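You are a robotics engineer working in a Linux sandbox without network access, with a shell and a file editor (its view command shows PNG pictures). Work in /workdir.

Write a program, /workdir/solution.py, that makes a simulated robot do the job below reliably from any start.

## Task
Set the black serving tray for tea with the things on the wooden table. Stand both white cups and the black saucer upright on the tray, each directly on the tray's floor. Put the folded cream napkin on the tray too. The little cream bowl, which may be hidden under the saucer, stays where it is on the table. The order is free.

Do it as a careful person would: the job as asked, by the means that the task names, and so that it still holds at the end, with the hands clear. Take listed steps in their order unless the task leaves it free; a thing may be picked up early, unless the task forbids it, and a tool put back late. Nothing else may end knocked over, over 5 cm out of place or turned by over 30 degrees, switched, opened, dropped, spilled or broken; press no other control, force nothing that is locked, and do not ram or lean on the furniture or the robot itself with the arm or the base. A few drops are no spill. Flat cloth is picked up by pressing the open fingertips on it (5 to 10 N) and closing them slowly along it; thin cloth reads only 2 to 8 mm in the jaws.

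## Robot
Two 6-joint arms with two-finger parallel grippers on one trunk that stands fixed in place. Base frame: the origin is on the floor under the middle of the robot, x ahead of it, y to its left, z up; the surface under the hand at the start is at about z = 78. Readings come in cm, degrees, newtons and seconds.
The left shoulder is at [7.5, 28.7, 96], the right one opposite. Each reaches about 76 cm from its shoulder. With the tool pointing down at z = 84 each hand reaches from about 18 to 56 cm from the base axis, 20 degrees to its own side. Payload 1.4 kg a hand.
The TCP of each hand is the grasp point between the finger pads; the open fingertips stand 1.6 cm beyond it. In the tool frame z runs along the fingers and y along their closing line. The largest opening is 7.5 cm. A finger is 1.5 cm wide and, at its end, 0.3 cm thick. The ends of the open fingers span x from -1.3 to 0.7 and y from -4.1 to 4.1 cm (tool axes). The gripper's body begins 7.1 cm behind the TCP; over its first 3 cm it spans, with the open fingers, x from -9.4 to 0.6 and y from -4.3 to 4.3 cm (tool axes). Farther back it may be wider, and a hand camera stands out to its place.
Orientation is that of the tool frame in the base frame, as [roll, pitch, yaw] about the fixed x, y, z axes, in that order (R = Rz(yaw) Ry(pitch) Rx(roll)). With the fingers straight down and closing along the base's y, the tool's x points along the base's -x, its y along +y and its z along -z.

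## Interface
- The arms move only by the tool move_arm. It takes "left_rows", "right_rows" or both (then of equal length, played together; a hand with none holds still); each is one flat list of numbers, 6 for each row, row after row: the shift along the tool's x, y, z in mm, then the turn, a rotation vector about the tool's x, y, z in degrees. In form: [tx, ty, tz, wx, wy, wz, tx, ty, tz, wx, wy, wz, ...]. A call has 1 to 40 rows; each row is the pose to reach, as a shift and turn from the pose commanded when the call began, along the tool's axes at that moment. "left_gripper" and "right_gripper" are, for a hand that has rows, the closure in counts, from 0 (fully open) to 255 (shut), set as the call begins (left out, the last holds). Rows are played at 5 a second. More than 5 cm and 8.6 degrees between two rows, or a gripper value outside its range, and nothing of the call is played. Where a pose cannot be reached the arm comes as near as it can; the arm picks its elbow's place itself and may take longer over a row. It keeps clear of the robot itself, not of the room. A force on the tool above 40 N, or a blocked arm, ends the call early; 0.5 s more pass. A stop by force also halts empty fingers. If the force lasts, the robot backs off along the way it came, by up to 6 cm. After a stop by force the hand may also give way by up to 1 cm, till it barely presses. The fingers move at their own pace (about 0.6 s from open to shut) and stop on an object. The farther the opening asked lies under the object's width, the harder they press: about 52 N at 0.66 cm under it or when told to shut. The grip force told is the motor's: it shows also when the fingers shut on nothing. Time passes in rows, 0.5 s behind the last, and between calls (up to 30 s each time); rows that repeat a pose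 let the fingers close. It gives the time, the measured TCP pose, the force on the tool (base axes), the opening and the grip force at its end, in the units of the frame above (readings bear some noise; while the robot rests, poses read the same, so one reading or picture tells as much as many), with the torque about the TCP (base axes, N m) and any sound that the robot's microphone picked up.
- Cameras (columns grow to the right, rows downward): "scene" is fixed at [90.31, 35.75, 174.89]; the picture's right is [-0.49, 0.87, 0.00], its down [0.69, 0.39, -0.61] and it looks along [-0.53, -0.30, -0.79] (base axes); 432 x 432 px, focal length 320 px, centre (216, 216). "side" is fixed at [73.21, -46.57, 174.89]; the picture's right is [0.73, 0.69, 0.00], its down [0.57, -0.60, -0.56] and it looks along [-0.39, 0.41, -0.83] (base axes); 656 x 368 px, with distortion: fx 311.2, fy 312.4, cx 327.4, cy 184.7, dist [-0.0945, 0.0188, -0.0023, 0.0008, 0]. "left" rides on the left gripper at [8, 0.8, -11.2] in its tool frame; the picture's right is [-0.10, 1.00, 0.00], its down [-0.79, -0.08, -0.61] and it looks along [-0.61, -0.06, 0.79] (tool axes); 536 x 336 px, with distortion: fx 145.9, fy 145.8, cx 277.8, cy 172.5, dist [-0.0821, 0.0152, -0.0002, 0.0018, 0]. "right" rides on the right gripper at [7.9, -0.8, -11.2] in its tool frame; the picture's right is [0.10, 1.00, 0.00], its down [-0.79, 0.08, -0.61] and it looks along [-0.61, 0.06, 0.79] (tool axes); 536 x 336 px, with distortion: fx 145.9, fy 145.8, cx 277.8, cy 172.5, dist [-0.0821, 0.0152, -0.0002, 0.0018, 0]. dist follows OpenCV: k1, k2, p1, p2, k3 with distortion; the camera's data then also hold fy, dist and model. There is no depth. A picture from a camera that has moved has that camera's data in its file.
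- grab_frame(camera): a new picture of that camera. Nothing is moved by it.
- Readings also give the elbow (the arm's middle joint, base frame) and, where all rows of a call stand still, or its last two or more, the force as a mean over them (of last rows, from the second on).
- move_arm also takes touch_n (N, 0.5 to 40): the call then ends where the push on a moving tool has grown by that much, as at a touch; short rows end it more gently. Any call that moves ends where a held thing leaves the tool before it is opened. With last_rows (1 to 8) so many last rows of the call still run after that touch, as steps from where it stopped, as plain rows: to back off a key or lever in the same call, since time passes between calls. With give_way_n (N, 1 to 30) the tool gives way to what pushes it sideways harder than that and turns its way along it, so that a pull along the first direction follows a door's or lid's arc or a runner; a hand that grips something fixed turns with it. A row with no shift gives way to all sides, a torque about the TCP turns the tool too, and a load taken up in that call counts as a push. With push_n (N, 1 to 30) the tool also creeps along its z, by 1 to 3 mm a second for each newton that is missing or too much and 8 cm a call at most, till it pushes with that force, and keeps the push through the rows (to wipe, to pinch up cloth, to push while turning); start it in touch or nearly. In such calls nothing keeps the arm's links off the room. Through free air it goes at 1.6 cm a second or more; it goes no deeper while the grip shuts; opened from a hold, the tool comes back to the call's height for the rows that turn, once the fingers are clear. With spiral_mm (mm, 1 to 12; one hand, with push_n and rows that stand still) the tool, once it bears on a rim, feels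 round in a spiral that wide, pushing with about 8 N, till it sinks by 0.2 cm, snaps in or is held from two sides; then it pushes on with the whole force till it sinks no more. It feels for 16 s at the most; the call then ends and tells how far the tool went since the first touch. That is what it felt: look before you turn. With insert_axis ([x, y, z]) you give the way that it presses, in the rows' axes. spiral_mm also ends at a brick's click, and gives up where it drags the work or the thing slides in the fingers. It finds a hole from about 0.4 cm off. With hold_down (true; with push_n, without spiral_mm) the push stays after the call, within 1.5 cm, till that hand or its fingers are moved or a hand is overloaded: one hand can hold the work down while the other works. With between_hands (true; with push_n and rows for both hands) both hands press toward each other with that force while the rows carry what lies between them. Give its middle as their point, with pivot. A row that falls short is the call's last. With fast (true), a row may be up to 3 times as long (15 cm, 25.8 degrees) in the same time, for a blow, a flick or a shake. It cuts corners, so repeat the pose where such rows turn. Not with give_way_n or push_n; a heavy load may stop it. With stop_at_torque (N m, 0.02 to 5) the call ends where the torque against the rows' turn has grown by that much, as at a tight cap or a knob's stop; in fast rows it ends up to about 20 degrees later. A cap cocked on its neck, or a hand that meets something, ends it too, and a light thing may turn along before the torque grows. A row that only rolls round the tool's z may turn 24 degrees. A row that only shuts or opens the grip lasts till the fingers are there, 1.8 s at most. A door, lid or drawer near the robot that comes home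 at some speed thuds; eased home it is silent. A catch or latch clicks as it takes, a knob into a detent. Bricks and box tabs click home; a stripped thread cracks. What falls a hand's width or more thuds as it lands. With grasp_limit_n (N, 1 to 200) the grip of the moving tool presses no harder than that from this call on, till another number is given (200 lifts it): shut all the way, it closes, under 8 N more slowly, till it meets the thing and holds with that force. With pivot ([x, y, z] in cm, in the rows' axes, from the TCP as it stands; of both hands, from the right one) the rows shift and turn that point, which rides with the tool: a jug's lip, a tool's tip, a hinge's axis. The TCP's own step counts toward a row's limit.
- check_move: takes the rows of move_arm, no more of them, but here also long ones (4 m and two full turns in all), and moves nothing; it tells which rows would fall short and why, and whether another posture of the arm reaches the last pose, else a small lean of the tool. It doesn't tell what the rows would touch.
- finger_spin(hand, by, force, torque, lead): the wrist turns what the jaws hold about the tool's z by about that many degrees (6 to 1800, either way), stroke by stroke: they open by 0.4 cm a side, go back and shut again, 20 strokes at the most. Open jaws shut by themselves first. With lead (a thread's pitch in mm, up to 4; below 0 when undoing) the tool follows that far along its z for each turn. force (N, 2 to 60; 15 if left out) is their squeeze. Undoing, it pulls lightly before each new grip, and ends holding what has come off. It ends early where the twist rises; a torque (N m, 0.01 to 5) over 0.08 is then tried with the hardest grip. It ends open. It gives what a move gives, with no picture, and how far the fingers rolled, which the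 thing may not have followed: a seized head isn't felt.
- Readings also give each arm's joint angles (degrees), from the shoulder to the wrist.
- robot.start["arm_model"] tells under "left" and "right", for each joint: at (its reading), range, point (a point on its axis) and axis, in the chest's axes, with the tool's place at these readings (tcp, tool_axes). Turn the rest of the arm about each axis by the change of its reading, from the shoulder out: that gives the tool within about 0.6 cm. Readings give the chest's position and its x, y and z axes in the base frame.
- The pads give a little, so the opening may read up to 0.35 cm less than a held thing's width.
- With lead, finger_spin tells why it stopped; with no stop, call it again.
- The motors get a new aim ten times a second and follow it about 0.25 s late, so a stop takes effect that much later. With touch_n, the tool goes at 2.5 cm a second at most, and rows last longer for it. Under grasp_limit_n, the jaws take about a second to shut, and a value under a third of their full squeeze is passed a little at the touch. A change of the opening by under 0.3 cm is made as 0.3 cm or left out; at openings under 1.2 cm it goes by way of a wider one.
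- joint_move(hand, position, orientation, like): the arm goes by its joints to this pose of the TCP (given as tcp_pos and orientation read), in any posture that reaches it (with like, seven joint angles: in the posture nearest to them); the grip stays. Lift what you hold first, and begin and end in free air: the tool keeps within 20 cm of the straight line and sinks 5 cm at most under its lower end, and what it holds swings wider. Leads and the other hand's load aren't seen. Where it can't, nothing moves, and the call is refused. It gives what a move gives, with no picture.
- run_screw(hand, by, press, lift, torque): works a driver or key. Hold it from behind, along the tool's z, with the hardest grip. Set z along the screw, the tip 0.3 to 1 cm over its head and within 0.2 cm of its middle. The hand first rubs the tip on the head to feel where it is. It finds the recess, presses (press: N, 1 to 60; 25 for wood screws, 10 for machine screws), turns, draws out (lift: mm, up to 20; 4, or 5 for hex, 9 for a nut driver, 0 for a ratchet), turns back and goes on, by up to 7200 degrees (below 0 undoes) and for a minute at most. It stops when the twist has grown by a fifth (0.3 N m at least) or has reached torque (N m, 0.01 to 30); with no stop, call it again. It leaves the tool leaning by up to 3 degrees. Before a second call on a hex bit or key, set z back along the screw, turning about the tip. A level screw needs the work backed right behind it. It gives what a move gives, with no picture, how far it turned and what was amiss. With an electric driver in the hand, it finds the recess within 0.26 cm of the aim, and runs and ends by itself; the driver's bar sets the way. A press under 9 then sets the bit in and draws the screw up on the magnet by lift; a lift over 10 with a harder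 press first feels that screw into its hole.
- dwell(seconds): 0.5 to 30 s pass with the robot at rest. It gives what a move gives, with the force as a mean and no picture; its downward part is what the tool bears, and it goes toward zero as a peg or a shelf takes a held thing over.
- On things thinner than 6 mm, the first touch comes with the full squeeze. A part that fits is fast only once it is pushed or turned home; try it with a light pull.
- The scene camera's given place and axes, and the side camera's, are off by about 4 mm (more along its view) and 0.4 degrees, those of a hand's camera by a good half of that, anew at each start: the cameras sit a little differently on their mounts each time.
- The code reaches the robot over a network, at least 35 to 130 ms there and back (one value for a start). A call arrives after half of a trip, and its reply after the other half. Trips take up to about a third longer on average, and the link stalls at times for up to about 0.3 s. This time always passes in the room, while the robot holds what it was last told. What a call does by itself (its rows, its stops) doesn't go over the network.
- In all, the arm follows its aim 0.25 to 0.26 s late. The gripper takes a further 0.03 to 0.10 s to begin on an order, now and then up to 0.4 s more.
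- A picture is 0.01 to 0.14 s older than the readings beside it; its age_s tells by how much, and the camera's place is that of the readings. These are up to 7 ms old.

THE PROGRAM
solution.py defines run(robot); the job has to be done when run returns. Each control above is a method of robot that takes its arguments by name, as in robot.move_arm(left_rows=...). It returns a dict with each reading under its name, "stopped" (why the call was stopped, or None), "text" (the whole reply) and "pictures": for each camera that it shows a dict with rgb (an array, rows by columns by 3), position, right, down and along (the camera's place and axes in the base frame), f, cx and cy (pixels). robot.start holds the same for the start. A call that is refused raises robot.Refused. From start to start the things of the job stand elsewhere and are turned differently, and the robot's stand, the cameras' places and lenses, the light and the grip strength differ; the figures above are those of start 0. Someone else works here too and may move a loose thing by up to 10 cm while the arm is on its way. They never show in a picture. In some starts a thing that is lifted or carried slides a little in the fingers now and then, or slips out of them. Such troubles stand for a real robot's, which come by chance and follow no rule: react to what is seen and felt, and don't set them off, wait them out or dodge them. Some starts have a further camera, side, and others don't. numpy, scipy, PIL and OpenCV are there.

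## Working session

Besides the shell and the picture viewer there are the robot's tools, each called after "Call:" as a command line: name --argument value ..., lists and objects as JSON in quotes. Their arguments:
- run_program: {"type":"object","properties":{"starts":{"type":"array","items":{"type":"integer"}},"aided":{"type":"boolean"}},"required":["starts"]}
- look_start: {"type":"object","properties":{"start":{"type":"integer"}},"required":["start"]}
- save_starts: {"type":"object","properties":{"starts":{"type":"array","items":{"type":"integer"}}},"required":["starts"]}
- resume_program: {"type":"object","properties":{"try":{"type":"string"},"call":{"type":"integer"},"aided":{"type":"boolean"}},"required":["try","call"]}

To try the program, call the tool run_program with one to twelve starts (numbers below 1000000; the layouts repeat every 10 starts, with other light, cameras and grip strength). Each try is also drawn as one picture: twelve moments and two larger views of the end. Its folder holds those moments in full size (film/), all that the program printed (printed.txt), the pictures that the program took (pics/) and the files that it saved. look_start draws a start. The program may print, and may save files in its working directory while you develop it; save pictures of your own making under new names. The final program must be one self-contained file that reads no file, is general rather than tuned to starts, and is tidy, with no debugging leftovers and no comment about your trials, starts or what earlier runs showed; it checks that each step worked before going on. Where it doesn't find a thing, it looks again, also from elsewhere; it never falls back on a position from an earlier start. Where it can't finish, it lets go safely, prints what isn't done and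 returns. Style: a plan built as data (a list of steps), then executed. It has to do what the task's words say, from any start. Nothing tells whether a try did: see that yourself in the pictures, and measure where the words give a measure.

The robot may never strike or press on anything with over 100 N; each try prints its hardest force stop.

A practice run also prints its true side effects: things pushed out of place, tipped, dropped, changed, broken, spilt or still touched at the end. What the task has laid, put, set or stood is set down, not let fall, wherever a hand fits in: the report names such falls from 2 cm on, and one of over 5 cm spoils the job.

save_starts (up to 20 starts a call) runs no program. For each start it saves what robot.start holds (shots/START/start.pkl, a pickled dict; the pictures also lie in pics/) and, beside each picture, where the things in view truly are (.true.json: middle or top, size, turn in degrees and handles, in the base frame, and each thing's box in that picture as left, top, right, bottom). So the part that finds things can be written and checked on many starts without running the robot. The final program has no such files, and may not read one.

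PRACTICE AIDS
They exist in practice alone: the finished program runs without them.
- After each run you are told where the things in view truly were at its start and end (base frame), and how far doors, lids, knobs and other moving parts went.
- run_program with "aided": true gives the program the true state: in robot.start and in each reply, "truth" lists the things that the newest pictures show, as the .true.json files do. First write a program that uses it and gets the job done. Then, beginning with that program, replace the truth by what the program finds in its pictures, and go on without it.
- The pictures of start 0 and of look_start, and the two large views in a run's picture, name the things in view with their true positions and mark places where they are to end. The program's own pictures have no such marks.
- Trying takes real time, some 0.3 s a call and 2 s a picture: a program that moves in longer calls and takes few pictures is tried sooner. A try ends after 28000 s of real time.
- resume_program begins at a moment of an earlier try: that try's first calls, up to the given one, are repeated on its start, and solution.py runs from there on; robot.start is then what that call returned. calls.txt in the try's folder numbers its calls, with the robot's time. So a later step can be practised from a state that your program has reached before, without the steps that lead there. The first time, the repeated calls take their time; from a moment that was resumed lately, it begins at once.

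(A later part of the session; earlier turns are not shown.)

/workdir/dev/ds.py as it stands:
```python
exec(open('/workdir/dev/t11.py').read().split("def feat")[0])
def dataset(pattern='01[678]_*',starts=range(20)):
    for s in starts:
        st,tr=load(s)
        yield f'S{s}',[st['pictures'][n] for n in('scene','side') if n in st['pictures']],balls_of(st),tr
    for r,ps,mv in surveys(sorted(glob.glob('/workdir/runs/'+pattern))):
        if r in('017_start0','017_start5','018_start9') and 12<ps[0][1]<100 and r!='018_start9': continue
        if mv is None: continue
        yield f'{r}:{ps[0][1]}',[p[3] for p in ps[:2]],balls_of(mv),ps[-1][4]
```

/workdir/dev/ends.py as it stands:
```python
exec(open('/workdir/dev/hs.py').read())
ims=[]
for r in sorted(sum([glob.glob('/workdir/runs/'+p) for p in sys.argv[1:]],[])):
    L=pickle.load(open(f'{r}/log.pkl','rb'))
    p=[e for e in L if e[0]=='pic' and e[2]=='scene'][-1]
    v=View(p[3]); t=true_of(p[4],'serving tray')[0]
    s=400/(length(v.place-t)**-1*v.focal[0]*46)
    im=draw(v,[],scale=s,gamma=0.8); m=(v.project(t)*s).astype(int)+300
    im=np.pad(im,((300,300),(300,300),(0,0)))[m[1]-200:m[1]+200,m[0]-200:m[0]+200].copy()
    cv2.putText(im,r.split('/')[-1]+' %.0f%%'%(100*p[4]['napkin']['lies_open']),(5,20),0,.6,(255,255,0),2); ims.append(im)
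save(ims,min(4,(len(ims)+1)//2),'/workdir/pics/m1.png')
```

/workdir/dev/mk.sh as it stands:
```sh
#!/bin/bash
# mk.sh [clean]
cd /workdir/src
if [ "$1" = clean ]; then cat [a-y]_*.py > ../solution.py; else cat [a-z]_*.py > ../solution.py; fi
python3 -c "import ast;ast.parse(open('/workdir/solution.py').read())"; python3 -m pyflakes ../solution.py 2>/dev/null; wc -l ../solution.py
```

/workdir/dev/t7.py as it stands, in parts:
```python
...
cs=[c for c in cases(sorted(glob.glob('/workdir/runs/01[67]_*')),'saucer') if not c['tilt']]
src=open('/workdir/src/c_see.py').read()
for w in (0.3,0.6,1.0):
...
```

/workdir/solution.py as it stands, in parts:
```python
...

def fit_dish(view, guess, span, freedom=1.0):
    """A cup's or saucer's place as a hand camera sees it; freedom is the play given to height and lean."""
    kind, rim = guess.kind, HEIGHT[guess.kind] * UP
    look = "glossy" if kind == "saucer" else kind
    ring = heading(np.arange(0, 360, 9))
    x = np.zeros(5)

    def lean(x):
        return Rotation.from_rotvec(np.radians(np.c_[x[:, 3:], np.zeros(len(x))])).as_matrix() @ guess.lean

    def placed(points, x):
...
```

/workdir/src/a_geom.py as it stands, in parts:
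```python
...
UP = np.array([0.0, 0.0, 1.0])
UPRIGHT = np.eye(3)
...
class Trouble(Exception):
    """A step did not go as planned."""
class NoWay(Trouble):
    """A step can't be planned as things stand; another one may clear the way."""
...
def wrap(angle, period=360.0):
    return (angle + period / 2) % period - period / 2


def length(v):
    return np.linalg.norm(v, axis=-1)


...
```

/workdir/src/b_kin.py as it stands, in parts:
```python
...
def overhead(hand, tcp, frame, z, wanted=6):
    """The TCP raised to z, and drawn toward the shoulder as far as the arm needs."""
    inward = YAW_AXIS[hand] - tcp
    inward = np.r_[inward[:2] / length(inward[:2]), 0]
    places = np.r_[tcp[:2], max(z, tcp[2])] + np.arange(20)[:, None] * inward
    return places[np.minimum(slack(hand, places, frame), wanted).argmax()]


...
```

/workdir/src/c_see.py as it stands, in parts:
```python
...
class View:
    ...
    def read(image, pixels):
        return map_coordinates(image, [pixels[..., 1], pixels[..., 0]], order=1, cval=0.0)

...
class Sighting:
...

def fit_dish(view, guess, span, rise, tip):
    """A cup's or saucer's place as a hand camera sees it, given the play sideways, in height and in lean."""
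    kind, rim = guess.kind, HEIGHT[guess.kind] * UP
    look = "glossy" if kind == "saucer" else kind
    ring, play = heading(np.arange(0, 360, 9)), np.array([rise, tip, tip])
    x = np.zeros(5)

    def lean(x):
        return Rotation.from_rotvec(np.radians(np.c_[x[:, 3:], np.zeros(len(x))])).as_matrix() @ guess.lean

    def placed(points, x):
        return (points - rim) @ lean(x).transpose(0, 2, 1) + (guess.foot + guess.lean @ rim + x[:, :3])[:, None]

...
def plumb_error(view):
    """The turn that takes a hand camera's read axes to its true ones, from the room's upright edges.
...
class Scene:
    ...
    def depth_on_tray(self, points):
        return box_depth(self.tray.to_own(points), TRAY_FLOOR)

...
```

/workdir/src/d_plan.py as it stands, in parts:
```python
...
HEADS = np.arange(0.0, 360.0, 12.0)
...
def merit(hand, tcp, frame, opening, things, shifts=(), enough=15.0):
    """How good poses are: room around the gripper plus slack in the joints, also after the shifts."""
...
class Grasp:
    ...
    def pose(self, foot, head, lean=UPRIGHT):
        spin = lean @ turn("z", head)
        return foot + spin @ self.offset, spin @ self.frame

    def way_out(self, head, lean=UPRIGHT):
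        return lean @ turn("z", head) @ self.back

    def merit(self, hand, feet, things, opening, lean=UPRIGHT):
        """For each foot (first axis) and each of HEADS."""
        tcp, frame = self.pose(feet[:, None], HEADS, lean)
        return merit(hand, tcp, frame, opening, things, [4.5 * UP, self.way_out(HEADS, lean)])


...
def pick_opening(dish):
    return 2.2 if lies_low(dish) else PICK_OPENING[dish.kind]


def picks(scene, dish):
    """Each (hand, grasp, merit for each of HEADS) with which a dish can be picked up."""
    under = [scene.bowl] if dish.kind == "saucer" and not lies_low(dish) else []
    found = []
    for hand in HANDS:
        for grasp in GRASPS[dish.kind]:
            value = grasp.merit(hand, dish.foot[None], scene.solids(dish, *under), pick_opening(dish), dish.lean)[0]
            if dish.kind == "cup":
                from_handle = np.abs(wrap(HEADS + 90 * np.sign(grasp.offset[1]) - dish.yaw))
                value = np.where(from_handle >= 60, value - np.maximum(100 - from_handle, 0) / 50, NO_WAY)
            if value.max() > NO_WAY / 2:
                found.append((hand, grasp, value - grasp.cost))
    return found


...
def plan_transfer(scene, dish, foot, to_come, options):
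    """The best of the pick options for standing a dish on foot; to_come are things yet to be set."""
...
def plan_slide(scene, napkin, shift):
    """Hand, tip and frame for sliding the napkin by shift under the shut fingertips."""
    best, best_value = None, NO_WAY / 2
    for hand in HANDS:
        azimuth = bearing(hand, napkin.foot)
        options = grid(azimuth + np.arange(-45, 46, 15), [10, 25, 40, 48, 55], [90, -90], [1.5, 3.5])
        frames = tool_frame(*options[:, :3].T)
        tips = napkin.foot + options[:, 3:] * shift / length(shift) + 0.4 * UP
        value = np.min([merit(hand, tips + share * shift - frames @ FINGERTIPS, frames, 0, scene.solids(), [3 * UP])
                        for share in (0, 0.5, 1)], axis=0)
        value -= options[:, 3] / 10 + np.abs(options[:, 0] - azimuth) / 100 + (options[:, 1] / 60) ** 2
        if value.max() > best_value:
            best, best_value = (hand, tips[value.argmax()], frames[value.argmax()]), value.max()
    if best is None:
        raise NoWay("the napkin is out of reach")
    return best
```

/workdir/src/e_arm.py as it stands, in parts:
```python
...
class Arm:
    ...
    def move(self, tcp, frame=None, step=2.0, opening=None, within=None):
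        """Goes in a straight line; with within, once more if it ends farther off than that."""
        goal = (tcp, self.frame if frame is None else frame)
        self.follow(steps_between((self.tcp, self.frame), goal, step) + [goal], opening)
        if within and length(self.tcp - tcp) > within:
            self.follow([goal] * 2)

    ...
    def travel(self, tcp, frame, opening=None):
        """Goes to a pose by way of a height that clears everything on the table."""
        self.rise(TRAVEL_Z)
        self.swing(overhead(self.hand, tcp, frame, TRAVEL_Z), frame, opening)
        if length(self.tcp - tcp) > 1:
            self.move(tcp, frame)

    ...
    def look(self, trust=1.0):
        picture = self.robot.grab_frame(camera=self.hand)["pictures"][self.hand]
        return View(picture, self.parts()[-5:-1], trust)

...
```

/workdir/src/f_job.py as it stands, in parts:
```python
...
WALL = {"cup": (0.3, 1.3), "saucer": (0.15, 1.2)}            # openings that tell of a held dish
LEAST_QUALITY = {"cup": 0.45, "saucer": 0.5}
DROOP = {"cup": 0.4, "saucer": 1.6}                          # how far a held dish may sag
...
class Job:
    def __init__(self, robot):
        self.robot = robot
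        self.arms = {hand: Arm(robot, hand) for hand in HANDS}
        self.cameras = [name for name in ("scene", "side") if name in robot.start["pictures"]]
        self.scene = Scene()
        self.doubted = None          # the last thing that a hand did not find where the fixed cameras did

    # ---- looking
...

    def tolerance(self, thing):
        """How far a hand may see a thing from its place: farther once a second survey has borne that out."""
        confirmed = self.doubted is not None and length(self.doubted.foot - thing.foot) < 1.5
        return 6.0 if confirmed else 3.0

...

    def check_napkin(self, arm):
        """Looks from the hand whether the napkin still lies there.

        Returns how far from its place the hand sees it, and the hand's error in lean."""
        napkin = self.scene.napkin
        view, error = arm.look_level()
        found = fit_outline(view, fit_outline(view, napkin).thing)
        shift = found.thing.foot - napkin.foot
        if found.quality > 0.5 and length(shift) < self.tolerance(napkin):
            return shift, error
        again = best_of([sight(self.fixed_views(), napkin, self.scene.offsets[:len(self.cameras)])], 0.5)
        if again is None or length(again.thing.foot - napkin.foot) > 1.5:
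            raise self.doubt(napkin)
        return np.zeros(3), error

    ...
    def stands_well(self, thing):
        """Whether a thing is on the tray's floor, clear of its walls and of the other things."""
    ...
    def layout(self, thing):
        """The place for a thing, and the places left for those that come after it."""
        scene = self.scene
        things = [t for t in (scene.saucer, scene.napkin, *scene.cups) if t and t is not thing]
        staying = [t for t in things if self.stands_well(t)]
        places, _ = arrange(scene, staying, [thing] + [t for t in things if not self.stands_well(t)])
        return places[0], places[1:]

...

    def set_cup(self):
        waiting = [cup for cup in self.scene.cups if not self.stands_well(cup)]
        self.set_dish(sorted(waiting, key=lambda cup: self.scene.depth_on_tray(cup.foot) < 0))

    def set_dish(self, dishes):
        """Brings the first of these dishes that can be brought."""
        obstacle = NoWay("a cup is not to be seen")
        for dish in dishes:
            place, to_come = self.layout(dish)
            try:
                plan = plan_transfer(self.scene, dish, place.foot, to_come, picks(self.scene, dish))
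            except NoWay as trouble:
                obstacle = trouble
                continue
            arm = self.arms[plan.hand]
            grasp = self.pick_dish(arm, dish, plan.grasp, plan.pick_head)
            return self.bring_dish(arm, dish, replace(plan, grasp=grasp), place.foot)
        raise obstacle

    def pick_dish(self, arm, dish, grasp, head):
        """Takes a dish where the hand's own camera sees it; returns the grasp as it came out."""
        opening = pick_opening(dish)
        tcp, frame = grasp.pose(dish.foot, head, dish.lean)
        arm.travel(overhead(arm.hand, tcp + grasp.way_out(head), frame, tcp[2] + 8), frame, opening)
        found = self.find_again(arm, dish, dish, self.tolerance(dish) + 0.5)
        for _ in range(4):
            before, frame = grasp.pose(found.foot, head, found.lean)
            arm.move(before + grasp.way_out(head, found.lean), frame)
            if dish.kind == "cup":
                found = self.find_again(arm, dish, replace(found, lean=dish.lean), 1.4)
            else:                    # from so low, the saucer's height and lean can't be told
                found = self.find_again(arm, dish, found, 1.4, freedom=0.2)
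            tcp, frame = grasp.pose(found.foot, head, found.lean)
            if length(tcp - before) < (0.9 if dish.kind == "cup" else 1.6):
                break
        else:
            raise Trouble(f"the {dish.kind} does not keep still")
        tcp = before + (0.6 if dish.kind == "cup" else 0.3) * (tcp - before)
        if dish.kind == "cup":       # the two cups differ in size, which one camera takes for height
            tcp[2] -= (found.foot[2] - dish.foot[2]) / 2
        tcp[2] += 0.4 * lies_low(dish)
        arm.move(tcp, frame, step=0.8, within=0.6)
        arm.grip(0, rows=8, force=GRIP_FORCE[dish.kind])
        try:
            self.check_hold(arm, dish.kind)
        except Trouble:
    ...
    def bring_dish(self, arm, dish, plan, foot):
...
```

```bash
cd /workdir; python3 - <<'EOF'
p='src/c_see.py'; s=open(p).read()
s=s.replace('''def fit_dish(view, guess, span, rise, tip):
    """A cup's or saucer's place as a hand camera sees it, given the play sideways, in height and in lean."""
''','''def fit_dish(view, guess, span, freedom=1.0):
    """A cup's or saucer's place as a hand camera sees it; freedom is the play given to height and lean."""
''')
s=s.replace("np.array([rise, tip, tip])","freedom * np.array([1.0, 4.0, 4.0])")
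open(p,'w').write(s)

p='src/f_job.py'; s=open(p).read()
s=s.replace('LEAST_QUALITY = {"cup": 0.45, "saucer": 0.5}','LEAST_QUALITY = {"cup": 0.39, "saucer": 0.52}')
s=s.replace('''        self.doubted = None          # the last thing that a hand did not find where the fixed cameras did
''','''        self.doubted = []            # places where the fixed cameras saw a thing and a hand did not
        self.tried = []              # the (foot, hand, head) of each pick so far
''')
old=s[s.index("    def tolerance(self, thing):"):s.index("    def check_napkin")]
new='''    def borne_out(self, thing):
        """How often a new survey has found a thing at the place that a hand had doubted."""
        return sum(length(foot - thing.foot) < 1.5 for foot in self.doubted)

    def tolerance(self, thing):
        """How far from its place a hand may see a thing."""
        return 6.0 if self.borne_out(thing) else 3.0

    def doubt(self, thing):
        self.doubted.append(thing.foot)
        return Trouble(f"the hand does not see the {thing.kind} where it was")

    def find_again(self, view, dish, guess, span, freedom=1.0):
        found = fit_dish(view, guess, span, freedom)
        if (found.quality < LEAST_QUALITY[dish.kind] * 0.88 ** self.borne_out(dish) or found.seen < 0.35
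                or length((found.thing.foot - dish.foot)[:2]) > self.tolerance(dish)):
            raise self.doubt(dish)
        return found.thing

'''
s=s.replace(old,new)
old=s[s.index("    def set_cup(self):"):s.index("        tcp = before + (0.6 if")]
new='''    def set_cup(self):
        waiting = [cup for cup in self.scene.cups if not self.stands_well(cup)]
        self.set_dish(sorted(waiting, key=lambda cup: (self.borne_out(cup), self.scene.depth_on_tray(cup.foot) < 0)))

    def fresh_picks(self, dish):
        """The ways to pick a dish up, with those made worse that have failed on it where it stands."""
        failed = [(hand, head) for foot, hand, head in self.tried if length(foot - dish.foot) < 2]
        return [(hand, grasp, value - sum(np.exp(-(wrap(HEADS - head) / 30) ** 2) for h, head in failed if h == hand))
                for hand, grasp, value in picks(self.scene, dish)]

    def set_dish(self, dishes):
        """Brings the first of these dishes that can be brought."""
        obstacle = NoWay("a cup is not to be seen")
        for dish in dishes:
            place, to_come = self.layout(dish)
            try:
                plan = plan_transfer(self.scene, dish, place.foot, to_come, self.fresh_picks(dish))
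            except NoWay as trouble:
                obstacle = trouble
                continue
            arm = self.arms[plan.hand]
            self.tried.append((dish.foot, plan.hand, plan.pick_head))
            grasp = self.pick_dish(arm, dish, plan.grasp, plan.pick_head)
            return self.bring_dish(arm, dish, replace(plan, grasp=grasp), place.foot)
        raise obstacle

    def pick_dish(self, arm, dish, grasp, head):
        """Takes a dish where the hand's own camera sees it; returns the grasp as it came out."""
        opening = pick_opening(dish)
        tcp, frame = grasp.pose(dish.foot, head)
        arm.travel(overhead(arm.hand, tcp + grasp.way_out(head), frame, tcp[2] + 8), frame, opening)
        view = arm.look()
        error = plumb_error(view)
        guess = dish if error is None else replace(dish, lean=error.T)
        found = self.find_again(view, dish, guess, self.tolerance(dish) + 0.5)
        freedom = 1.0 if dish.kind == "cup" else 0.2     # from low down, a saucer's height and lean can't be told
        for _ in range(4):
            before, frame = grasp.pose(found.foot, head, found.lean)
            arm.move(before + grasp.way_out(head, found.lean), frame)
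            found = self.find_again(arm.look(), dish, found, 1.4, freedom)
            tcp, frame = grasp.pose(found.foot, head, found.lean)
            if length(tcp - before) < (0.9 if dish.kind == "cup" else 1.6):
                break
        else:
            raise Trouble(f"the {dish.kind} does not keep still")
'''
s=s.replace(old,new)
open(p,'w').write(s)

p='src/d_plan.py'; s=open(p).read()
s=s.replace('''    def merit(self, hand, feet, things, opening, lean=UPRIGHT):
        """For each foot (first axis) and each of HEADS."""
        tcp, frame = self.pose(feet[:, None], HEADS, lean)
        return merit(hand, tcp, frame, opening, things, [4.5 * UP, self.way_out(HEADS, lean)])''','''    def merit(self, hand, feet, things, opening):
        """For each foot (first axis) and each of HEADS."""
        tcp, frame = self.pose(feet[:, None], HEADS)
        return merit(hand, tcp, frame, opening, things, [4.5 * UP, self.way_out(HEADS)])''')
s=s.replace("pick_opening(dish), dish.lean)[0]","pick_opening(dish))[0]")
s=s.replace('''                        for share in (0, 0.5, 1)], axis=0)''','''                        for share in np.linspace(0, 1, 7)], axis=0)''')
open(p,'w').write(s)
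EOF
grep -n "lean" src/d_plan.py src/f_job.py; dev/mk.sh; sed -n 1,60p dev/t22.py
```

```text
src/d_plan.py:58:    def pose(self, foot, head, lean=UPRIGHT):
src/d_plan.py:59:        spin = lean @ turn("z", head)
src/d_plan.py:62:    def way_out(self, head, lean=UPRIGHT):
src/d_plan.py:63:        return lean @ turn("z", head) @ self.back
src/f_job.py:64:        Returns how far from its place the hand sees it, and the hand's error in lean."""
src/f_job.py:164:        guess = dish if error is None else replace(dish, lean=error.T)
src/f_job.py:166:        freedom = 1.0 if dish.kind == "cup" else 0.2     # from low down, a saucer's height and lean can't be told
src/f_job.py:168:            before, frame = grasp.pose(found.foot, head, found.lean)
src/f_job.py:169:            arm.move(before + grasp.way_out(head, found.lean), frame)
src/f_job.py:171:            tcp, frame = grasp.pose(found.foot, head, found.lean)
src/f_job.py:186:            arm.move(arm.tcp + grasp.way_out(head, found.lean), step=0.7)
1510 ../solution.py
exec(open('/workdir/dev/ds.py').read())
import multiprocessing as mp
def job(a):
    name,pics,balls,tr=a; out=[]
    for k in (1,2):
        views=[View(p,balls) for p in pics[:k]]
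        b=true_of(tr,'tasting bowl'); before=Scene()
        if ':' in name and int(name.split(':')[1])>5 and b: before.bowl=Thing('bowl',b[0])
        t0=time.time(); sc=read_scene(views,before); t0=time.time()-t0
        if sc.tray is None: out.append(f'{name} {k} NO TRAY'); continue
        off=(sc.tray.foot-true_of(tr,'serving tray')[0])*(1,1,0); bad=''
        def chk(n,ths,tol):
            t=true_of(tr,n)
            e=min([(th.foot-t[0]-off) for th in ths if th] or [np.full(3,99.)],key=length)
            return f' {n} {e} tilt {t[2]}' if length(e)>tol else ''
        bad=chk('saucer',[sc.saucer],1.5)+chk('napkin',[sc.napkin],2)+chk('large cup',sc.cups,1.5)+chk('small cup',sc.cups,1.5)+(chk('tasting bowl',[sc.bowl],2.5) if b else '')
        if bad or length(off)>2: out.append(f'{name} {k} off {off[:2]} {t0:.1f}s'+bad)
    return out
if __name__=='__main__':
    D=list(dataset(*( [sys.argv[1],[]] if len(sys.argv)>1 else []))); print(len(D))
    with mp.Pool(2) as p: print(*sum(p.map(job,D),[]),sep='\n')
```

Call:
run_program --starts '[23,24,30,31,32,33,34,35,36,37,38,39]' --aided true

```text
start 23: the program ran to its end; ended at 298 s after 125 calls; force stops 0; side effects: none; picture: runs/021_start23/film.png
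truly, at the start (base frame, cm): saucer middle [53.0, -40.0, 82.1], turned -90.0 degrees; tray top [50.5, -3.7, 78.3], turned 1.0 degrees; small cup middle [43.0, 26.1, 81.1], turned -143.0 degrees; large cup middle [28.3, -32.3, 81.4], turned 7.0 degrees; napkin middle [72.9, -33.9, 78.2], its own corners [[71.5, -22.8, 78.1], [72.8, -23.4, 78.4], [71.4, -23.3, 78.2], [73.6, -22.9, 78.2]], 27% lying open; serving tray middle [50.5, -3.7, 79.2], turned 1.0 degrees; tasting bowl middle [53.0, -40.0, 79.5], turned -90.0 degrees
truly, at the end (base frame, cm): saucer middle [58.7, -8.9, 79.4], turned -50.0 degrees; tray top [50.5, -3.6, 78.3], turned 1.0 degrees; small cup middle [59.4, 5.6, 81.4], turned 148.0 degrees; large cup middle [40.2, -11.7, 81.7], turned 165.0 degrees; napkin middle [44.1, 2.1, 78.8], its own corners [[36.3, -5.5, 78.4], [35.4, -3.3, 78.7], [36.3, -4.5, 78.6], [35.6, -3.8, 78.5]], 25% lying open; teaspoon middle [21.5, 61.5, 86.7], turned -4.0 degrees; teaspoon middle [22.0, 66.2, 86.7], turned 3.0 degrees; tasting bowl middle [53.0, -40.0, 79.5], turned -89.0 degrees; sugar bowl lid middle [54.5, 63.5, 93.6], turned -90.0 degrees; sugar bowl middle [54.5, 63.5, 89.2], turned -90.0 degrees; tea box middle [22.0, 79.0, 125.9], turned -1.0 degrees
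80 Trying to stand the first cup on the tray: the hand does not see the cup where it was.
88 Trying to stand the first cup on the tray: the hand does not see the cup where it was.
100 Trying to stand the first cup on the tray: the right arm stopped: stopped in row 18 (right hand): the held thing left the tool; the commanded pose is now the measured one.
125 The tray is set.

start 24: the program ran to its end; ended at 247 s after 112 calls; force stops 0; side effects: none; picture: runs/021_start24/film.png
truly, at the start (base frame, cm): saucer middle [53.0, -35.0, 82.1], turned -90.0 degrees; tray top [40.4, 6.2, 78.3], turned 175.0 degrees; small cup middle [58.3, 33.3, 81.1], turned -147.0 degrees; large cup middle [32.7, -26.4, 81.4], turned -37.0 degrees; napkin middle [72.9, -28.9, 78.2], its own corners [[71.5, -17.8, 78.1], [72.8, -18.4, 78.4], [71.4, -18.3, 78.2], [73.6, -17.9, 78.2]], 27% lying open; serving tray middle [40.4, 6.2, 79.2], turned 175.0 degrees; tasting bowl middle [53.0, -35.0, 79.5], turned -90.0 degrees
truly, at the end (base frame, cm): saucer middle [33.9, 12.4, 79.4], turned -28.0 degrees; tray top [40.4, 6.2, 78.3], turned 175.0 degrees; small cup middle [53.5, 10.6, 81.4], turned -104.0 degrees; large cup middle [27.7, -1.9, 81.7], turned -59.0 degrees; napkin middle [42.4, -1.0, 78.9], its own corners [[33.8, -6.6, 78.4], [34.7, -7.5, 79.8], [35.0, -7.8, 80.0], [32.5, -4.7, 78.5]], 25% lying open; teaspoon middle [21.5, 66.5, 86.7], turned -4.0 degrees; teaspoon middle [22.0, 71.2, 86.7], turned 3.0 degrees; tasting bowl middle [53.0, -35.0, 79.5], turned -89.0 degrees; sugar bowl lid middle [54.5, 68.5, 93.6], turned -90.0 degrees; sugar bowl middle [54.5, 68.5, 89.2], turned -90.0 degrees
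112 The tray is set.

start 30: the program ran to its end; ended at 263 s after 112 calls; force stops 0; side effects: none; picture: runs/021_start30/film.png
truly, at the start (base frame, cm): saucer middle [53.0, -30.0, 82.1], turned -90.0 degrees; tray top [44.5, 11.0, 78.3], turned -11.0 degrees; small cup middle [42.1, 47.3, 81.1], turned 54.0 degrees; large cup middle [32.7, -29.5, 81.4], turned 135.0 degrees; napkin middle [72.9, -23.9, 78.2], its own corners [[71.5, -12.8, 78.1], [72.8, -13.4, 78.4], [71.4, -13.3, 78.2], [73.6, -12.9, 78.2]], 27% lying open; serving tray middle [44.5, 11.0, 79.2], turned -11.0 degrees; tasting bowl middle [53.0, -30.0, 79.5], turned -90.0 degrees
truly, at the end (base frame, cm): saucer middle [51.2, 16.4, 79.4], turned -27.0 degrees; tray top [44.5, 11.0, 78.3], turned -11.0 degrees; small cup middle [37.3, 19.9, 81.4], turned 17.0 degrees; large cup middle [32.1, 7.3, 81.7], turned 109.0 degrees; napkin middle [46.2, 4.4, 78.7], its own corners [[36.1, 0.4, 78.4], [36.2, 2.0, 78.7], [36.3, 1.2, 78.5], [35.7, 2.4, 78.5]], 25% lying open; teaspoon middle [21.5, 71.5, 86.7], turned -4.0 degrees; teaspoon middle [22.0, 76.2, 86.7], turned 3.0 degrees; tasting bowl middle [53.0, -30.0, 79.5], turned -89.0 degrees
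112 The tray is set.

start 31: the program ran to its end; ended at 202 s after 96 calls; force stops 0; side effects: none; picture: runs/021_start31/film.png
truly, at the start (base frame, cm): saucer middle [48.0, -40.0, 82.1], turned -90.0 degrees; tray top [37.9, -3.9, 78.3], turned -88.0 degrees; small cup middle [44.5, 30.2, 81.1], turned 136.0 degrees; large cup middle [28.0, -46.1, 81.4], turned 123.0 degrees; napkin middle [67.9, -33.9, 78.2], its own corners [[66.5, -22.8, 78.1], [67.8, -23.4, 78.4], [66.4, -23.3, 78.2], [68.6, -22.9, 78.2]], 27% lying open; serving tray middle [37.9, -3.9, 79.2], turned -88.0 degrees; tasting bowl middle [48.0, -40.0, 79.5], turned -90.0 degrees
truly, at the end (base frame, cm): saucer middle [32.1, 4.3, 79.4], turned -42.0 degrees; tray top [37.9, -3.9, 78.3], turned -88.0 degrees; small cup middle [44.3, 7.6, 81.4], turned 131.0 degrees; large cup middle [30.9, -12.1, 81.7], turned 118.0 degrees; napkin middle [45.2, -11.4, 78.8], its own corners [[38.0, -3.3, 78.4], [40.3, -2.6, 78.7], [38.8, -3.5, 78.5], [39.7, -2.5, 78.5]], 25% lying open; teaspoon middle [16.5, 61.5, 86.7], turned -4.0 degrees; teaspoon middle [17.0, 66.2, 86.7], turned 3.0 degrees; tasting bowl middle [48.0, -40.0, 79.5], turned -91.0 degrees; sugar bowl lid middle [49.5, 63.5, 93.6], turned -90.0 degrees; sugar bowl middle [49.5, 63.5, 89.2], turned -90.0 degrees; tea box middle [17.0, 79.0, 125.9], turned -1.0 degrees
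96 The tray is set.

start 32: the program ran to its end; ended at 217 s after 98 calls; force stops 0; side effects: none; picture: runs/021_start32/film.png
truly, at the start (base frame, cm): saucer middle [48.0, -40.0, 82.1], turned -90.0 degrees; tray top [47.1, -0.5, 78.3], turned 14.0 degrees; small cup middle [48.3, 26.9, 81.1], turned 13.0 degrees; large cup middle [32.7, -42.9, 81.4], turned 74.0 degrees; napkin middle [67.9, -33.9, 78.2], its own corners [[66.5, -22.8, 78.1], [67.8, -23.4, 78.4], [66.4, -23.3, 78.2], [68.6, -22.9, 78.2]], 27% lying open; serving tray middle [47.1, -0.5, 79.2], turned 14.0 degrees; tasting bowl middle [48.0, -40.0, 79.5], turned -90.0 degrees
truly, at the end (base frame, cm): saucer middle [56.9, -4.0, 79.4], turned -53.0 degrees; tray top [47.1, -0.5, 78.3], turned 14.0 degrees; small cup middle [56.7, 9.2, 81.4], turned -41.0 degrees; large cup middle [40.1, -8.8, 81.7], turned 74.0 degrees; napkin middle [41.1, 4.5, 78.8], its own corners [[35.4, -4.8, 78.4], [33.7, -2.5, 78.7], [35.0, -3.7, 78.6], [33.9, -3.3, 78.5]], 25% lying open; teaspoon middle [16.5, 61.5, 86.7], turned -4.0 degrees; teaspoon middle [17.0, 66.2, 86.7], turned 3.0 degrees; tasting bowl middle [48.0, -40.0, 79.5], turned -90.0 degrees; sugar bowl lid middle [49.5, 63.5, 93.6], turned -90.0 degrees; sugar bowl middle [49.5, 63.5, 89.2], turned -90.0 degrees; tea box middle [17.0, 79.0, 125.9], turned -1.0 degrees
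98 The tray is set.

start 33: the program ran to its end; ended at 258 s after 117 calls; force stops 0; side effects: none; picture: runs/021_start33/film.png
truly, at the start (base frame, cm): saucer middle [53.0, -40.0, 82.1], turned -90.0 degrees; tray top [50.5, -3.7, 78.3], turned 1.0 degrees; small cup middle [43.0, 26.1, 81.1], turned -143.0 degrees; large cup middle [28.3, -32.3, 81.4], turned 7.0 degrees; napkin middle [72.9, -33.9, 78.2], its own corners [[71.5, -22.8, 78.1], [72.8, -23.4, 78.4], [71.4, -23.3, 78.2], [73.6, -22.9, 78.2]], 27% lying open; serving tray middle [50.5, -3.7, 79.2], turned 1.0 degrees; tasting bowl middle [53.0, -40.0, 79.5], turned -90.0 degrees
truly, at the end (base frame, cm): saucer middle [58.6, -9.1, 79.4], turned -52.0 degrees; tray top [50.5, -3.7, 78.3], turned 1.0 degrees; small cup middle [59.3, 5.0, 81.4], turned 142.0 degrees; large cup middle [43.2, -11.1, 81.7], turned 3.0 degrees; napkin middle [44.3, 2.1, 78.7], its own corners [[36.5, -5.5, 78.4], [35.8, -3.5, 78.7], [36.7, -4.8, 78.5], [35.5, -3.8, 78.5]], 25% lying open; teaspoon middle [21.5, 61.5, 86.7], turned -4.0 degrees; tasting bowl middle [53.0, -40.1, 79.5], turned -89.0 degrees; sugar bowl lid middle [54.5, 63.5, 93.6], turned -90.0 degrees; sugar bowl middle [54.5, 63.5, 89.2], turned -90.0 degrees
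95 Trying to stand the second cup on the tray: the hand does not see the cup where it was.
117 The tray is set.

start 34: the program ran to its end; ended at 307 s after 131 calls; force stops 0; side effects: none; picture: runs/021_start34/film.png
truly, at the start (base frame, cm): saucer middle [53.0, -35.0, 82.1], turned -90.0 degrees; tray top [40.4, 6.2, 78.3], turned 175.0 degrees; small cup middle [58.3, 33.3, 81.1], turned -147.0 degrees; large cup middle [32.7, -26.4, 81.4], turned -37.0 degrees; napkin middle [72.9, -28.9, 78.2], its own corners [[71.5, -17.8, 78.1], [72.8, -18.4, 78.4], [71.4, -18.3, 78.2], [73.6, -17.9, 78.2]], 27% lying open; serving tray middle [40.4, 6.2, 79.2], turned 175.0 degrees; tasting bowl middle [53.0, -35.0, 79.5], turned -90.0 degrees
truly, at the end (base frame, cm): saucer middle [49.1, -0.1, 79.4], turned -39.0 degrees; tray top [40.4, 6.0, 78.3], turned 174.0 degrees; small cup middle [51.9, 14.0, 81.4], turned -109.0 degrees; large cup middle [33.0, -0.1, 81.7], turned -33.0 degrees; napkin middle [36.1, 13.4, 78.8], its own corners [[26.9, 8.3, 78.4], [27.7, 7.7, 78.5], [27.9, 7.3, 78.4], [25.9, 10.0, 78.5]], 25% lying open; teaspoon middle [21.5, 66.5, 86.7], turned -4.0 degrees; teaspoon middle [22.0, 71.2, 86.7], turned 3.0 degrees; tasting bowl middle [53.0, -35.0, 79.5], turned -90.0 degrees; sugar bowl lid middle [54.5, 68.5, 93.6], turned -90.0 degrees; sugar bowl middle [54.5, 68.5, 89.2], turned -90.0 degrees
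88 Trying to stand the first cup on the tray: the hand does not see the cup where it was.
131 The tray is set.

start 35: the program ran to its end; ended at 259 s after 112 calls; force stops 0; side effects: none; picture: runs/021_start35/film.png
truly, at the start (base frame, cm): saucer middle [53.0, -40.0, 82.1], turned -90.0 degrees; tray top [52.8, -5.1, 78.3], turned -174.0 degrees; small cup middle [52.3, 26.6, 81.1], turned 104.0 degrees; large cup middle [33.0, -31.4, 81.4], turned -108.0 degrees; napkin middle [72.9, -33.9, 78.2], its own corners [[71.5, -22.8, 78.1], [72.8, -23.4, 78.4], [71.4, -23.3, 78.2], [73.6, -22.9, 78.2]], 27% lying open; serving tray middle [52.8, -5.1, 79.2], turned -174.0 degrees; tasting bowl middle [53.0, -40.0, 79.5], turned -90.0 degrees
truly, at the end (base frame, cm): saucer middle [61.6, -9.1, 79.4], turned -41.0 degrees; tray top [52.8, -5.1, 78.3], turned -174.0 degrees; small cup middle [58.8, 4.2, 81.4], turned 32.0 degrees; large cup middle [43.3, -13.9, 81.7], turned -121.0 degrees; napkin middle [43.9, 1.4, 78.8], its own corners [[35.2, -4.8, 78.6], [35.5, -4.2, 78.8], [35.8, -4.9, 78.5], [34.6, -3.0, 79.1]], 24% lying open; teaspoon middle [21.5, 61.5, 86.7], turned -4.0 degrees; teaspoon middle [22.0, 66.2, 86.7], turned 3.0 degrees; tasting bowl middle [53.0, -40.0, 79.5], turned -89.0 degrees; sugar bowl lid middle [54.5, 63.5, 93.6], turned -90.0 degrees; sugar bowl middle [54.5, 63.5, 89.2], turned -90.0 degrees; tea box middle [22.0, 79.0, 125.9], turned -1.0 degrees
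112 The tray is set.

start 36: the program ran to its end; ended at 264 s after 120 calls; force stops 0; side effects: none; picture: runs/021_start36/film.png
truly, at the start (base frame, cm): saucer middle [53.0, -35.0, 82.1], turned -90.0 degrees; tray top [56.3, 3.6, 78.3], turned 176.0 degrees; small cup middle [38.8, 31.5, 81.1], turned -83.0 degrees; large cup middle [32.9, -28.6, 81.4], turned 158.0 degrees; napkin middle [72.9, -28.9, 78.2], its own corners [[71.5, -17.8, 78.1], [72.8, -18.4, 78.4], [71.4, -18.3, 78.2], [73.6, -17.9, 78.2]], 27% lying open; serving tray middle [56.3, 3.6, 79.2], turned 176.0 degrees; tasting bowl middle [53.0, -35.0, 79.5], turned -90.0 degrees
truly, at the end (base frame, cm): saucer middle [66.2, 7.3, 79.4], turned -100.0 degrees; tray top [56.3, 3.6, 78.3], turned 176.0 degrees; small cup middle [47.5, 9.9, 81.4], turned -68.0 degrees; large cup middle [61.8, -5.1, 81.7], turned -154.0 degrees; napkin middle [51.2, -1.0, 78.7], its own corners [[41.6, -6.3, 78.4], [41.5, -4.6, 78.7], [41.7, -5.3, 78.5], [41.0, -4.3, 78.5]], 26% lying open; teaspoon middle [21.5, 66.5, 86.7], turned -4.0 degrees; teaspoon middle [22.0, 71.2, 86.7], turned 3.0 degrees; tasting bowl middle [53.0, -35.0, 79.5], turned -90.0 degrees; sugar bowl lid middle [54.5, 68.5, 93.6], turned -90.0 degrees
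120 The tray is set.

start 37: the program ran to its end; ended at 284 s after 117 calls; force stops 0; side effects: none; picture: runs/021_start37/film.png
truly, at the start (base frame, cm): saucer middle [53.0, -40.0, 82.1], turned -90.0 degrees; tray top [41.9, -5.4, 78.3], turned -95.0 degrees; small cup middle [43.8, 27.2, 81.1], turned -82.0 degrees; large cup middle [34.2, -36.4, 81.4], turned -27.0 degrees; napkin middle [72.9, -33.9, 78.2], its own corners [[71.5, -22.8, 78.1], [72.8, -23.4, 78.4], [71.4, -23.3, 78.2], [73.6, -22.9, 78.2]], 27% lying open; serving tray middle [41.9, -5.4, 79.2], turned -95.0 degrees; tasting bowl middle [53.0, -40.0, 79.5], turned -90.0 degrees
truly, at the end (base frame, cm): saucer middle [47.2, 1.2, 79.4], turned -77.0 degrees; tray top [41.9, -5.4, 78.3], turned -95.0 degrees; small cup middle [35.7, 6.2, 81.4], turned -45.0 degrees; large cup middle [35.9, -4.5, 81.7], turned -24.0 degrees; napkin middle [39.3, -15.3, 78.7], its own corners [[29.9, -20.5, 78.4], [29.6, -18.7, 78.8], [29.9, -19.5, 78.6], [29.2, -18.7, 78.5]], 25% lying open; teaspoon middle [21.5, 61.5, 86.7], turned -4.0 degrees; teaspoon middle [22.0, 66.2, 86.7], turned 3.0 degrees; tasting bowl middle [53.0, -40.0, 79.5], turned -91.0 degrees; sugar bowl lid middle [54.5, 63.5, 93.6], turned -90.0 degrees; sugar bowl middle [54.5, 63.5, 89.2], turned -90.0 degrees; tea box middle [22.0, 79.0, 125.9], turned -1.0 degrees
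73 Trying to stand the first cup on the tray: the hand does not see the cup where it was.
117 The tray is set.

start 38: the program ran to its end; ended at 245 s after 108 calls; force stops 0; side effects: none; picture: runs/021_start38/film.png
truly, at the start (base frame, cm): saucer middle [53.0, -40.0, 82.1], turned -90.0 degrees; tray top [58.2, -3.8, 78.3], turned -9.0 degrees; small cup middle [43.3, 36.6, 81.1], turned -170.0 degrees; large cup middle [36.5, -38.0, 81.4], turned 60.0 degrees; napkin middle [72.9, -33.9, 78.2], its own corners [[71.5, -22.8, 78.1], [72.8, -23.4, 78.4], [71.4, -23.3, 78.2], [73.6, -22.9, 78.2]], 27% lying open; serving tray middle [58.2, -3.8, 79.2], turned -9.0 degrees; tasting bowl middle [53.0, -40.0, 79.5], turned -90.0 degrees
truly, at the end (base frame, cm): saucer middle [66.8, -0.3, 79.4], turned -117.0 degrees; tray top [58.2, -3.8, 78.3], turned -9.0 degrees; small cup middle [48.6, 4.3, 81.4], turned -162.0 degrees; large cup middle [67.6, -12.5, 81.7], turned 47.0 degrees; napkin middle [50.4, -10.9, 78.6], its own corners [[40.5, -15.3, 79.3], [40.3, -13.9, 78.8], [40.7, -15.0, 79.2], [39.9, -13.6, 78.6]], 26% lying open; teaspoon middle [21.5, 61.5, 86.7], turned -4.0 degrees; teaspoon middle [22.0, 66.2, 86.7], turned 3.0 degrees; tasting bowl middle [53.0, -40.0, 79.5], turned -90.0 degrees; sugar bowl lid middle [54.5, 63.5, 93.6], turned -90.0 degrees; sugar bowl middle [54.5, 63.5, 89.2], turned -90.0 degrees; tea box middle [22.0, 79.0, 125.9], turned -1.0 degrees
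108 The tray is set.

start 39: the program ran to its end; ended at 239 s after 108 calls; force stops 0; side effects: none; picture: runs/021_start39/film.png
truly, at the start (base frame, cm): saucer middle [53.0, -35.0, 82.1], turned -90.0 degrees; tray top [44.6, 0.8, 78.3], turned -82.0 degrees; small cup middle [39.5, 41.7, 81.1], turned 90.0 degrees; large cup middle [27.2, -41.5, 81.4], turned 138.0 degrees; napkin middle [72.9, -28.9, 78.2], its own corners [[71.5, -17.8, 78.1], [72.8, -18.4, 78.4], [71.4, -18.3, 78.2], [73.6, -17.9, 78.2]], 27% lying open; serving tray middle [44.6, 0.8, 79.2], turned -82.0 degrees; tasting bowl middle [53.0, -35.0, 79.5], turned -90.0 degrees
truly, at the end (base frame, cm): saucer middle [51.1, -2.7, 79.4], turned -77.0 degrees; tray top [44.6, 0.8, 78.3], turned -82.0 degrees; small cup middle [49.3, 13.1, 81.4], turned 62.0 degrees; large cup middle [38.1, -9.4, 81.7], turned 143.0 degrees; napkin middle [36.6, 6.8, 78.7], its own corners [[30.4, 15.7, 78.4], [31.0, 15.6, 78.7], [30.3, 15.1, 78.4], [32.1, 16.5, 78.5]], 26% lying open; teaspoon middle [21.5, 66.5, 86.7], turned -4.0 degrees; teaspoon middle [22.0, 71.2, 86.7], turned 3.0 degrees; tasting bowl middle [53.0, -35.0, 79.5], turned -89.0 degrees; sugar bowl lid middle [54.5, 68.5, 93.6], turned -90.0 degrees; sugar bowl middle [54.5, 68.5, 89.2], turned -90.0 degrees
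108 The tray is set.
```

```bash
cd /workdir; export OMP_NUM_THREADS=1 OPENBLAS_NUM_THREADS=1; python3 dev/ends.py '021_*'; grep -n -B4 Trying runs/021_start{23,33,34,37}/dbg.txt | cut -d/ -f2- | cut -c1-200; echo; sed -n '/^88 /,$p;/ 88 DISH/,$p' runs/021_start34/dbg.txt | uniq | cut -c1-330
```

```text
021_start23/dbg.txt-83-    78 PLUMB [-2.1  2.3]
021_start23/dbg.txt-84-    78 DISH [44.4 27.3 77.9] e[ 0.4  0.4 -0.1] y3 [ 0.7 -1.6] q0.64 s1.00
021_start23/dbg.txt-85-79 l move<pick_dish t197 [47.1 29.9 87.9] el113 Fz 1.1 w 4.39 
021_start23/dbg.txt-86-    80 DISH [43.7 27.2 78.4] e[-0.4  0.3  0.4] y3 [-0.3  4. ] q0.30 s1.00
021_start23/dbg.txt:87:Trying to stand the first cup on the tray: the hand does not see the cup where it was.
--
021_start23/dbg.txt-95-    86 DISH [ 27.2 -32.8  78.6] e[ 0.2 -0.3  0.6] y-2 [-1.2 -0.7] q0.65 s0.93
021_start23/dbg.txt-96-87 r move<pick_dish t215 [ 28.6 -36.5  88.8] el126 Fz 1.0 w 4.39  [large cup [ 28.9 -39.   78.    6.    0. ]]
021_start23/dbg.txt-97-88 pic  [large cup [ 29.7 -41.6  78.    4.    0. ]]
021_start23/dbg.txt-98-    88 DISH [ 25.6 -32.3  79.5] e[-4.   9.3  1.5] y1 [1.  2.6] q0.17 s0.89
021_start23/dbg.txt:99:Trying to stand the first cup on the tray: the hand does not see the cup where it was.
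--
021_start23/dbg.txt-111-98 r grip<pick_dish t235 [ 26.  -44.7  83.4] el133 Fz 2.0 w 0.65  [large cup [ 29.8 -41.8  78.    0.    3. ]]
021_start23/dbg.txt-112-    CARRY top 4.5
021_start23/dbg.txt-113-99 r move<bring_dish t236 [ 25.7 -44.9  87.1] el128 Fz -4.2 w 0.65  [large cup [ 29.4 -42.4  81.5  -1.    3. ]]
021_start23/dbg.txt-114-100 r bring_dish<set_dish t241 [ 38.5 -17.1  88.5] el107 Fz -0.1 w 0.47  [large cup [ 42.3 -15.7  79.6  11.   15. ]] stopped in row 18 (right hand): the held thing left the too
021_start23/dbg.txt:115:Trying to stand the first cup on the tray: the right arm stopped: stopped in row 18 (right hand): the held thing left the tool; the commanded pose is now the measured one.
--
021_start33/dbg.txt-102-    93 DISH [ 26.4 -32.9  78.9] e[-0.5 -0.5  0.9] y-2 [1.4 2.1] q0.66 s0.93
021_start33/dbg.txt-103-94 r move<pick_dish t214 [ 27.5 -37.5  89. ] el125 Fz 2.3 w 4.46  [large cup [ 27.6 -25.7  78.    6.    0. ]]
021_start33/dbg.txt-104-95 pic  [large cup [ 27.7 -25.1  78.    7.    0. ]]
021_start33/dbg.txt-105-    95 DISH [ 29.3 -34.9  78.9] e[ 1.6 -9.8  0.9] y-2 [-4.3 -0.4] q0.13 s0.74
021_start33/dbg.txt:106:Trying to stand the second cup on the tray: the hand does not see the cup where it was.
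--
021_start34/dbg.txt-94-    86 DISH [ 30.3 -27.2  79.1] e[-1.4 -1.6  1.1] y2 [-3.3  3.1] q0.71 s0.96
021_start34/dbg.txt-95-87 r move<pick_dish t221 [ 29.7 -22.4  89. ] el120 Fz 1.1 w 4.47  [large cup [ 29.8 -31.1  78.  -38.    0. ]]
021_start34/dbg.txt-96-88 pic  [large cup [ 29.6 -31.6  78.  -38.    0. ]]
021_start34/dbg.txt-97-    88 DISH [ 34.1 -26.8  78.3] e[4.5 4.8 0.3] y3 [-2.4  3.9] q0.10 s0.82
021_start34/dbg.txt:98:Trying to stand the first cup on the tray: the hand does not see the cup where it was.
--
021_start37/dbg.txt-76-    71 PLUMB [ 0.3 -4. ]
021_start37/dbg.txt-77-    71 DISH [42.5 28.2 76.4] e[-1.1 -0.4 -1.6] y2 [0.5 3.8] q0.70 s0.94
021_start37/dbg.txt-78-72 l move<pick_dish t186 [38.6 28.8 86.7] el112 Fz 1.8 w 4.41  [small cup [ 50.1  25.2  78.  -81.    0. ]]
021_start37/dbg.txt-79-    73 DISH [43.3 29.9 77.2] e[-6.8  4.7 -0.8] y1 [2.3 3.9] q0.06 s0.90
021_start37/dbg.txt:80:Trying to stand the first cup on the tray: the hand does not see the cup where it was.

88 pic  [large cup [ 29.6 -31.6  78.  -38.    0. ]]
    88 DISH [ 34.1 -26.8  78.3] e[4.5 4.8 0.3] y3 [-2.4  3.9] q0.10 s0.82
Trying to stand the first cup on the tray: the hand does not see the cup where it was.
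89 r move<rise t222 [ 29.9 -22.5  92.3] el115 Fz -0.8 w 4.47  [large cup [ 29.  -33.6  78.  -38.    0. ]]
90 r swing<travel t227 [ 19.5 -46.   98.1] el114 Fz -2.3 w 4.47 
92 | SCENE | tray[41.4  6.4 78. ] e[1.  0.2 0. ] y-1 | saucer[49.3  0.8 78.3] e[0.1 0.6 0. ] | napkin[35.2 14.4 78.3] e[-0.3  0.8] h[8.9 5.9] y2 | bowl[ 53.1 -34.5  78. ] e[0.1 0.5 0. ] | cup[ 29.1 -33.   78. ] e[0.1 0.6 0. ] y3 | cup[59.6 34.4 78. ] e[0.2 0.4 0. ] y2
    ARRANGE cup[32.6  0.4] cup[53.  13.6] gap 1.6
    TRANSFER right tilt 9 [-0.3  4.3  5.1] 348.0 12.0
93 r swing<travel t235 [ 29.4 -28.6  91.8] el120 Fz 2.3 w 4.47 
    94 PLUMB [ 3.6 -3.6]
    94 DISH [ 27.3 -34.3  79.2] e[-1.8 -0.7  1.2] y3 [-3.3  4.3] q0.70 s0.93
95 r move<pick_dish t236 [ 28.6 -29.5  88.9] el124 Fz 1.6 w 4.47 
    96 DISH [ 27.4 -34.1  79.2] e[-1.7 -0.6  1.2] y3 [-2.9  6.1] q0.69 s0.88
97 r move<pick_dish t239 [ 28.3 -29.8  83.5] el131 Fz 1.0 w 4.47 
98 r grip<pick_dish t242 [ 28.3 -29.8  83.4] el131 Fz 0.4 w 0.7  [large cup [ 28.2 -33.6  78.  -56.    0. ]]
    CARRY top 4.5
99 r move<bring_dish t244 [ 28.5 -29.7  87.2] el126 Fz -5.5 w 0.7  [large cup [ 28.4 -33.4  81.6 -56.    1. ]]
100 r bring_dish<set_dish t249 [31.4  4.6 86.8] el54 Fz -3.4 w 0.7  [large cup [ 32.3   2.1  81.  -32.    3. ]]
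    HELD [0.3 1.5 0. ] true e[ 0.3 -1.6  0.5] y32
    PLACE [32.4 -1.2 78.3]
103 r move<release_dish t251 [31.1  2.9 85.7] el66 Fz -2.2 w 0.7  [large cup [ 31.9   0.5  79.8 -32.    3. ]]
104 r touch_down<release_dish t254 [31.3  3.1 84. ] el69 Fz 1.7 w 0.7  [large cup [ 32.1   0.6  78.3 -33.    2. ]]
105 r grip<release_dish t256 [31.3  2.8 83.8] el70 Fz 0.6 w 2.41  [large cup [ 32.    0.7  78.3 -33.    0. ]]
106 r move<release_dish t258 [31.4  3.  88.6] el59 Fz -0.5 w 2.41 
107 r move<rise t260 [28.9 -0.5 91.7] el71 Fz 0.4 w 2.41 
108 r swing<travel t266 [ 19.5 -45.8  97.9] el115 Fz 0.0 w 2.41 
110 | SCENE | tray[41.4  6.4 78. ] e[1.  0.2 0. ] y-0 | saucer[49.3  0.4 78.3] e[0.1 0.2 0. ] | napkin[34.9 14.5 78.3] e[-0.6  0.9] h[8.7 5.7] y-1 | bowl[ 53.1 -34.6  78. ] e[0.1 0.4 0. ] | cup[59.6 34.4 78. ] e[0.2 0.4 0. ] y2 | cup[32.   1.3 78.3] e[ 0.   0.6 -0. ] y3
    ARRANGE cup[52.7 13.5] gap 1.8
    TRANSFER left tilt 21 [-0.3  4.3  5. ] 24.0 60.0
111 l swing<travel t275 [58. 38. 92.] el42 Fz -3.0 w 4.41 
112 l move<travel t276 [57.3 38.  90.6] el46 Fz 0.9 w 4.41 
    113 PLUMB None
    113 DISH [60.3 33.7 77.9] e[ 0.8 -0.3 -0.1] y2 [-2.  -0.4] q0.54 s0.94
114 l move<pick_dish t277 [58.2 37.9 88. ] el52 Fz 1.2 w 4.41 
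    115 DISH [60.2 34.1 77.9] e[ 0.7  0.  -0.1] y2 [-2.3 -1.2] q0.51 s0.92
116 l move<pick_dish t280 [58.1 38.1 82.9] el62 Fz 1.3 w 4.41 
117 l grip<pick_dish t283 [58.  37.9 82.6] el62 Fz 3.1 w 0.67 
    CARRY top 4.5
118 l move<bring_dish t285 [57.6 38.  85.5] el57 Fz -4.3 w 0.67  [small cup [  59.4   34.3   80.6 -142.     3. ]]
119 l move<bring_dish t286 [58.  38.  86.6] el58 Fz -0.7 w 0.67  [small cup [  59.8   34.3   81.8 -142.     2. ]]
120 l bring_dish<set_dish t290 [48.3 15.6 86.5] el86 Fz -2.3 w 0.41  [saucer [ 49.1  -0.1  78.3 -39.    0. ]] [small cup [  52.2   14.5   78.6 -110.    11. ]]
    HELD [ 1.4 -0.7  0. ] true e[ 0.  -0.8  3.3] y110
    PLACE [51.3 14.2 78.3]
123 l move<release_dish t292 [47.9 15.8 85.9] el92 Fz 0.4 w 0.41  [small cup [  51.9   14.6   78.3 -109.    10. ]]
124 l move<release_dish t293 [47.8 15.9 85.7] el92 Fz 5.2 w 0.38 
125 l touch_down<release_dish t296 [47.8 15.9 85.7] el92 Fz 4.4 w 0.38 
126 l grip<release_dish t298 [47.7 15.9 85.1] el92 Fz 1.3 w 2.38  [small cup [  52.3   15.3   78.3 -109.     0. ]]
127 l move<release_dish t300 [47.8 15.9 90.1] el84 Fz -2.0 w 2.38 
128 l move<rise t301 [47.9 15.9 91.9] el80 Fz -1.8 w 2.38 
129 l swing<travel t306 [19.3 46.1 98. ] el114 Fz 1.9 w 2.38 
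131 | SCENE | tray[41.6  6.2 78. ] e[1.2 0.2 0. ] y0 | saucer[49.   0.2 78.3] e[-0.1  0.3  0. ] | napkin[34.9 14.4 78.3] e[-0.7  0.9] h[8.4 5.7] y-1 | bowl[ 53.2 -34.5  78. ] e[0.2 0.5 0. ] | cup[52.7 15.6 78.3] e[0.3 0.3 0. ] y4 | cup[31.9  1.2 78.3] e[0.1 0.6 0. ] y-2
The tray is set.
```

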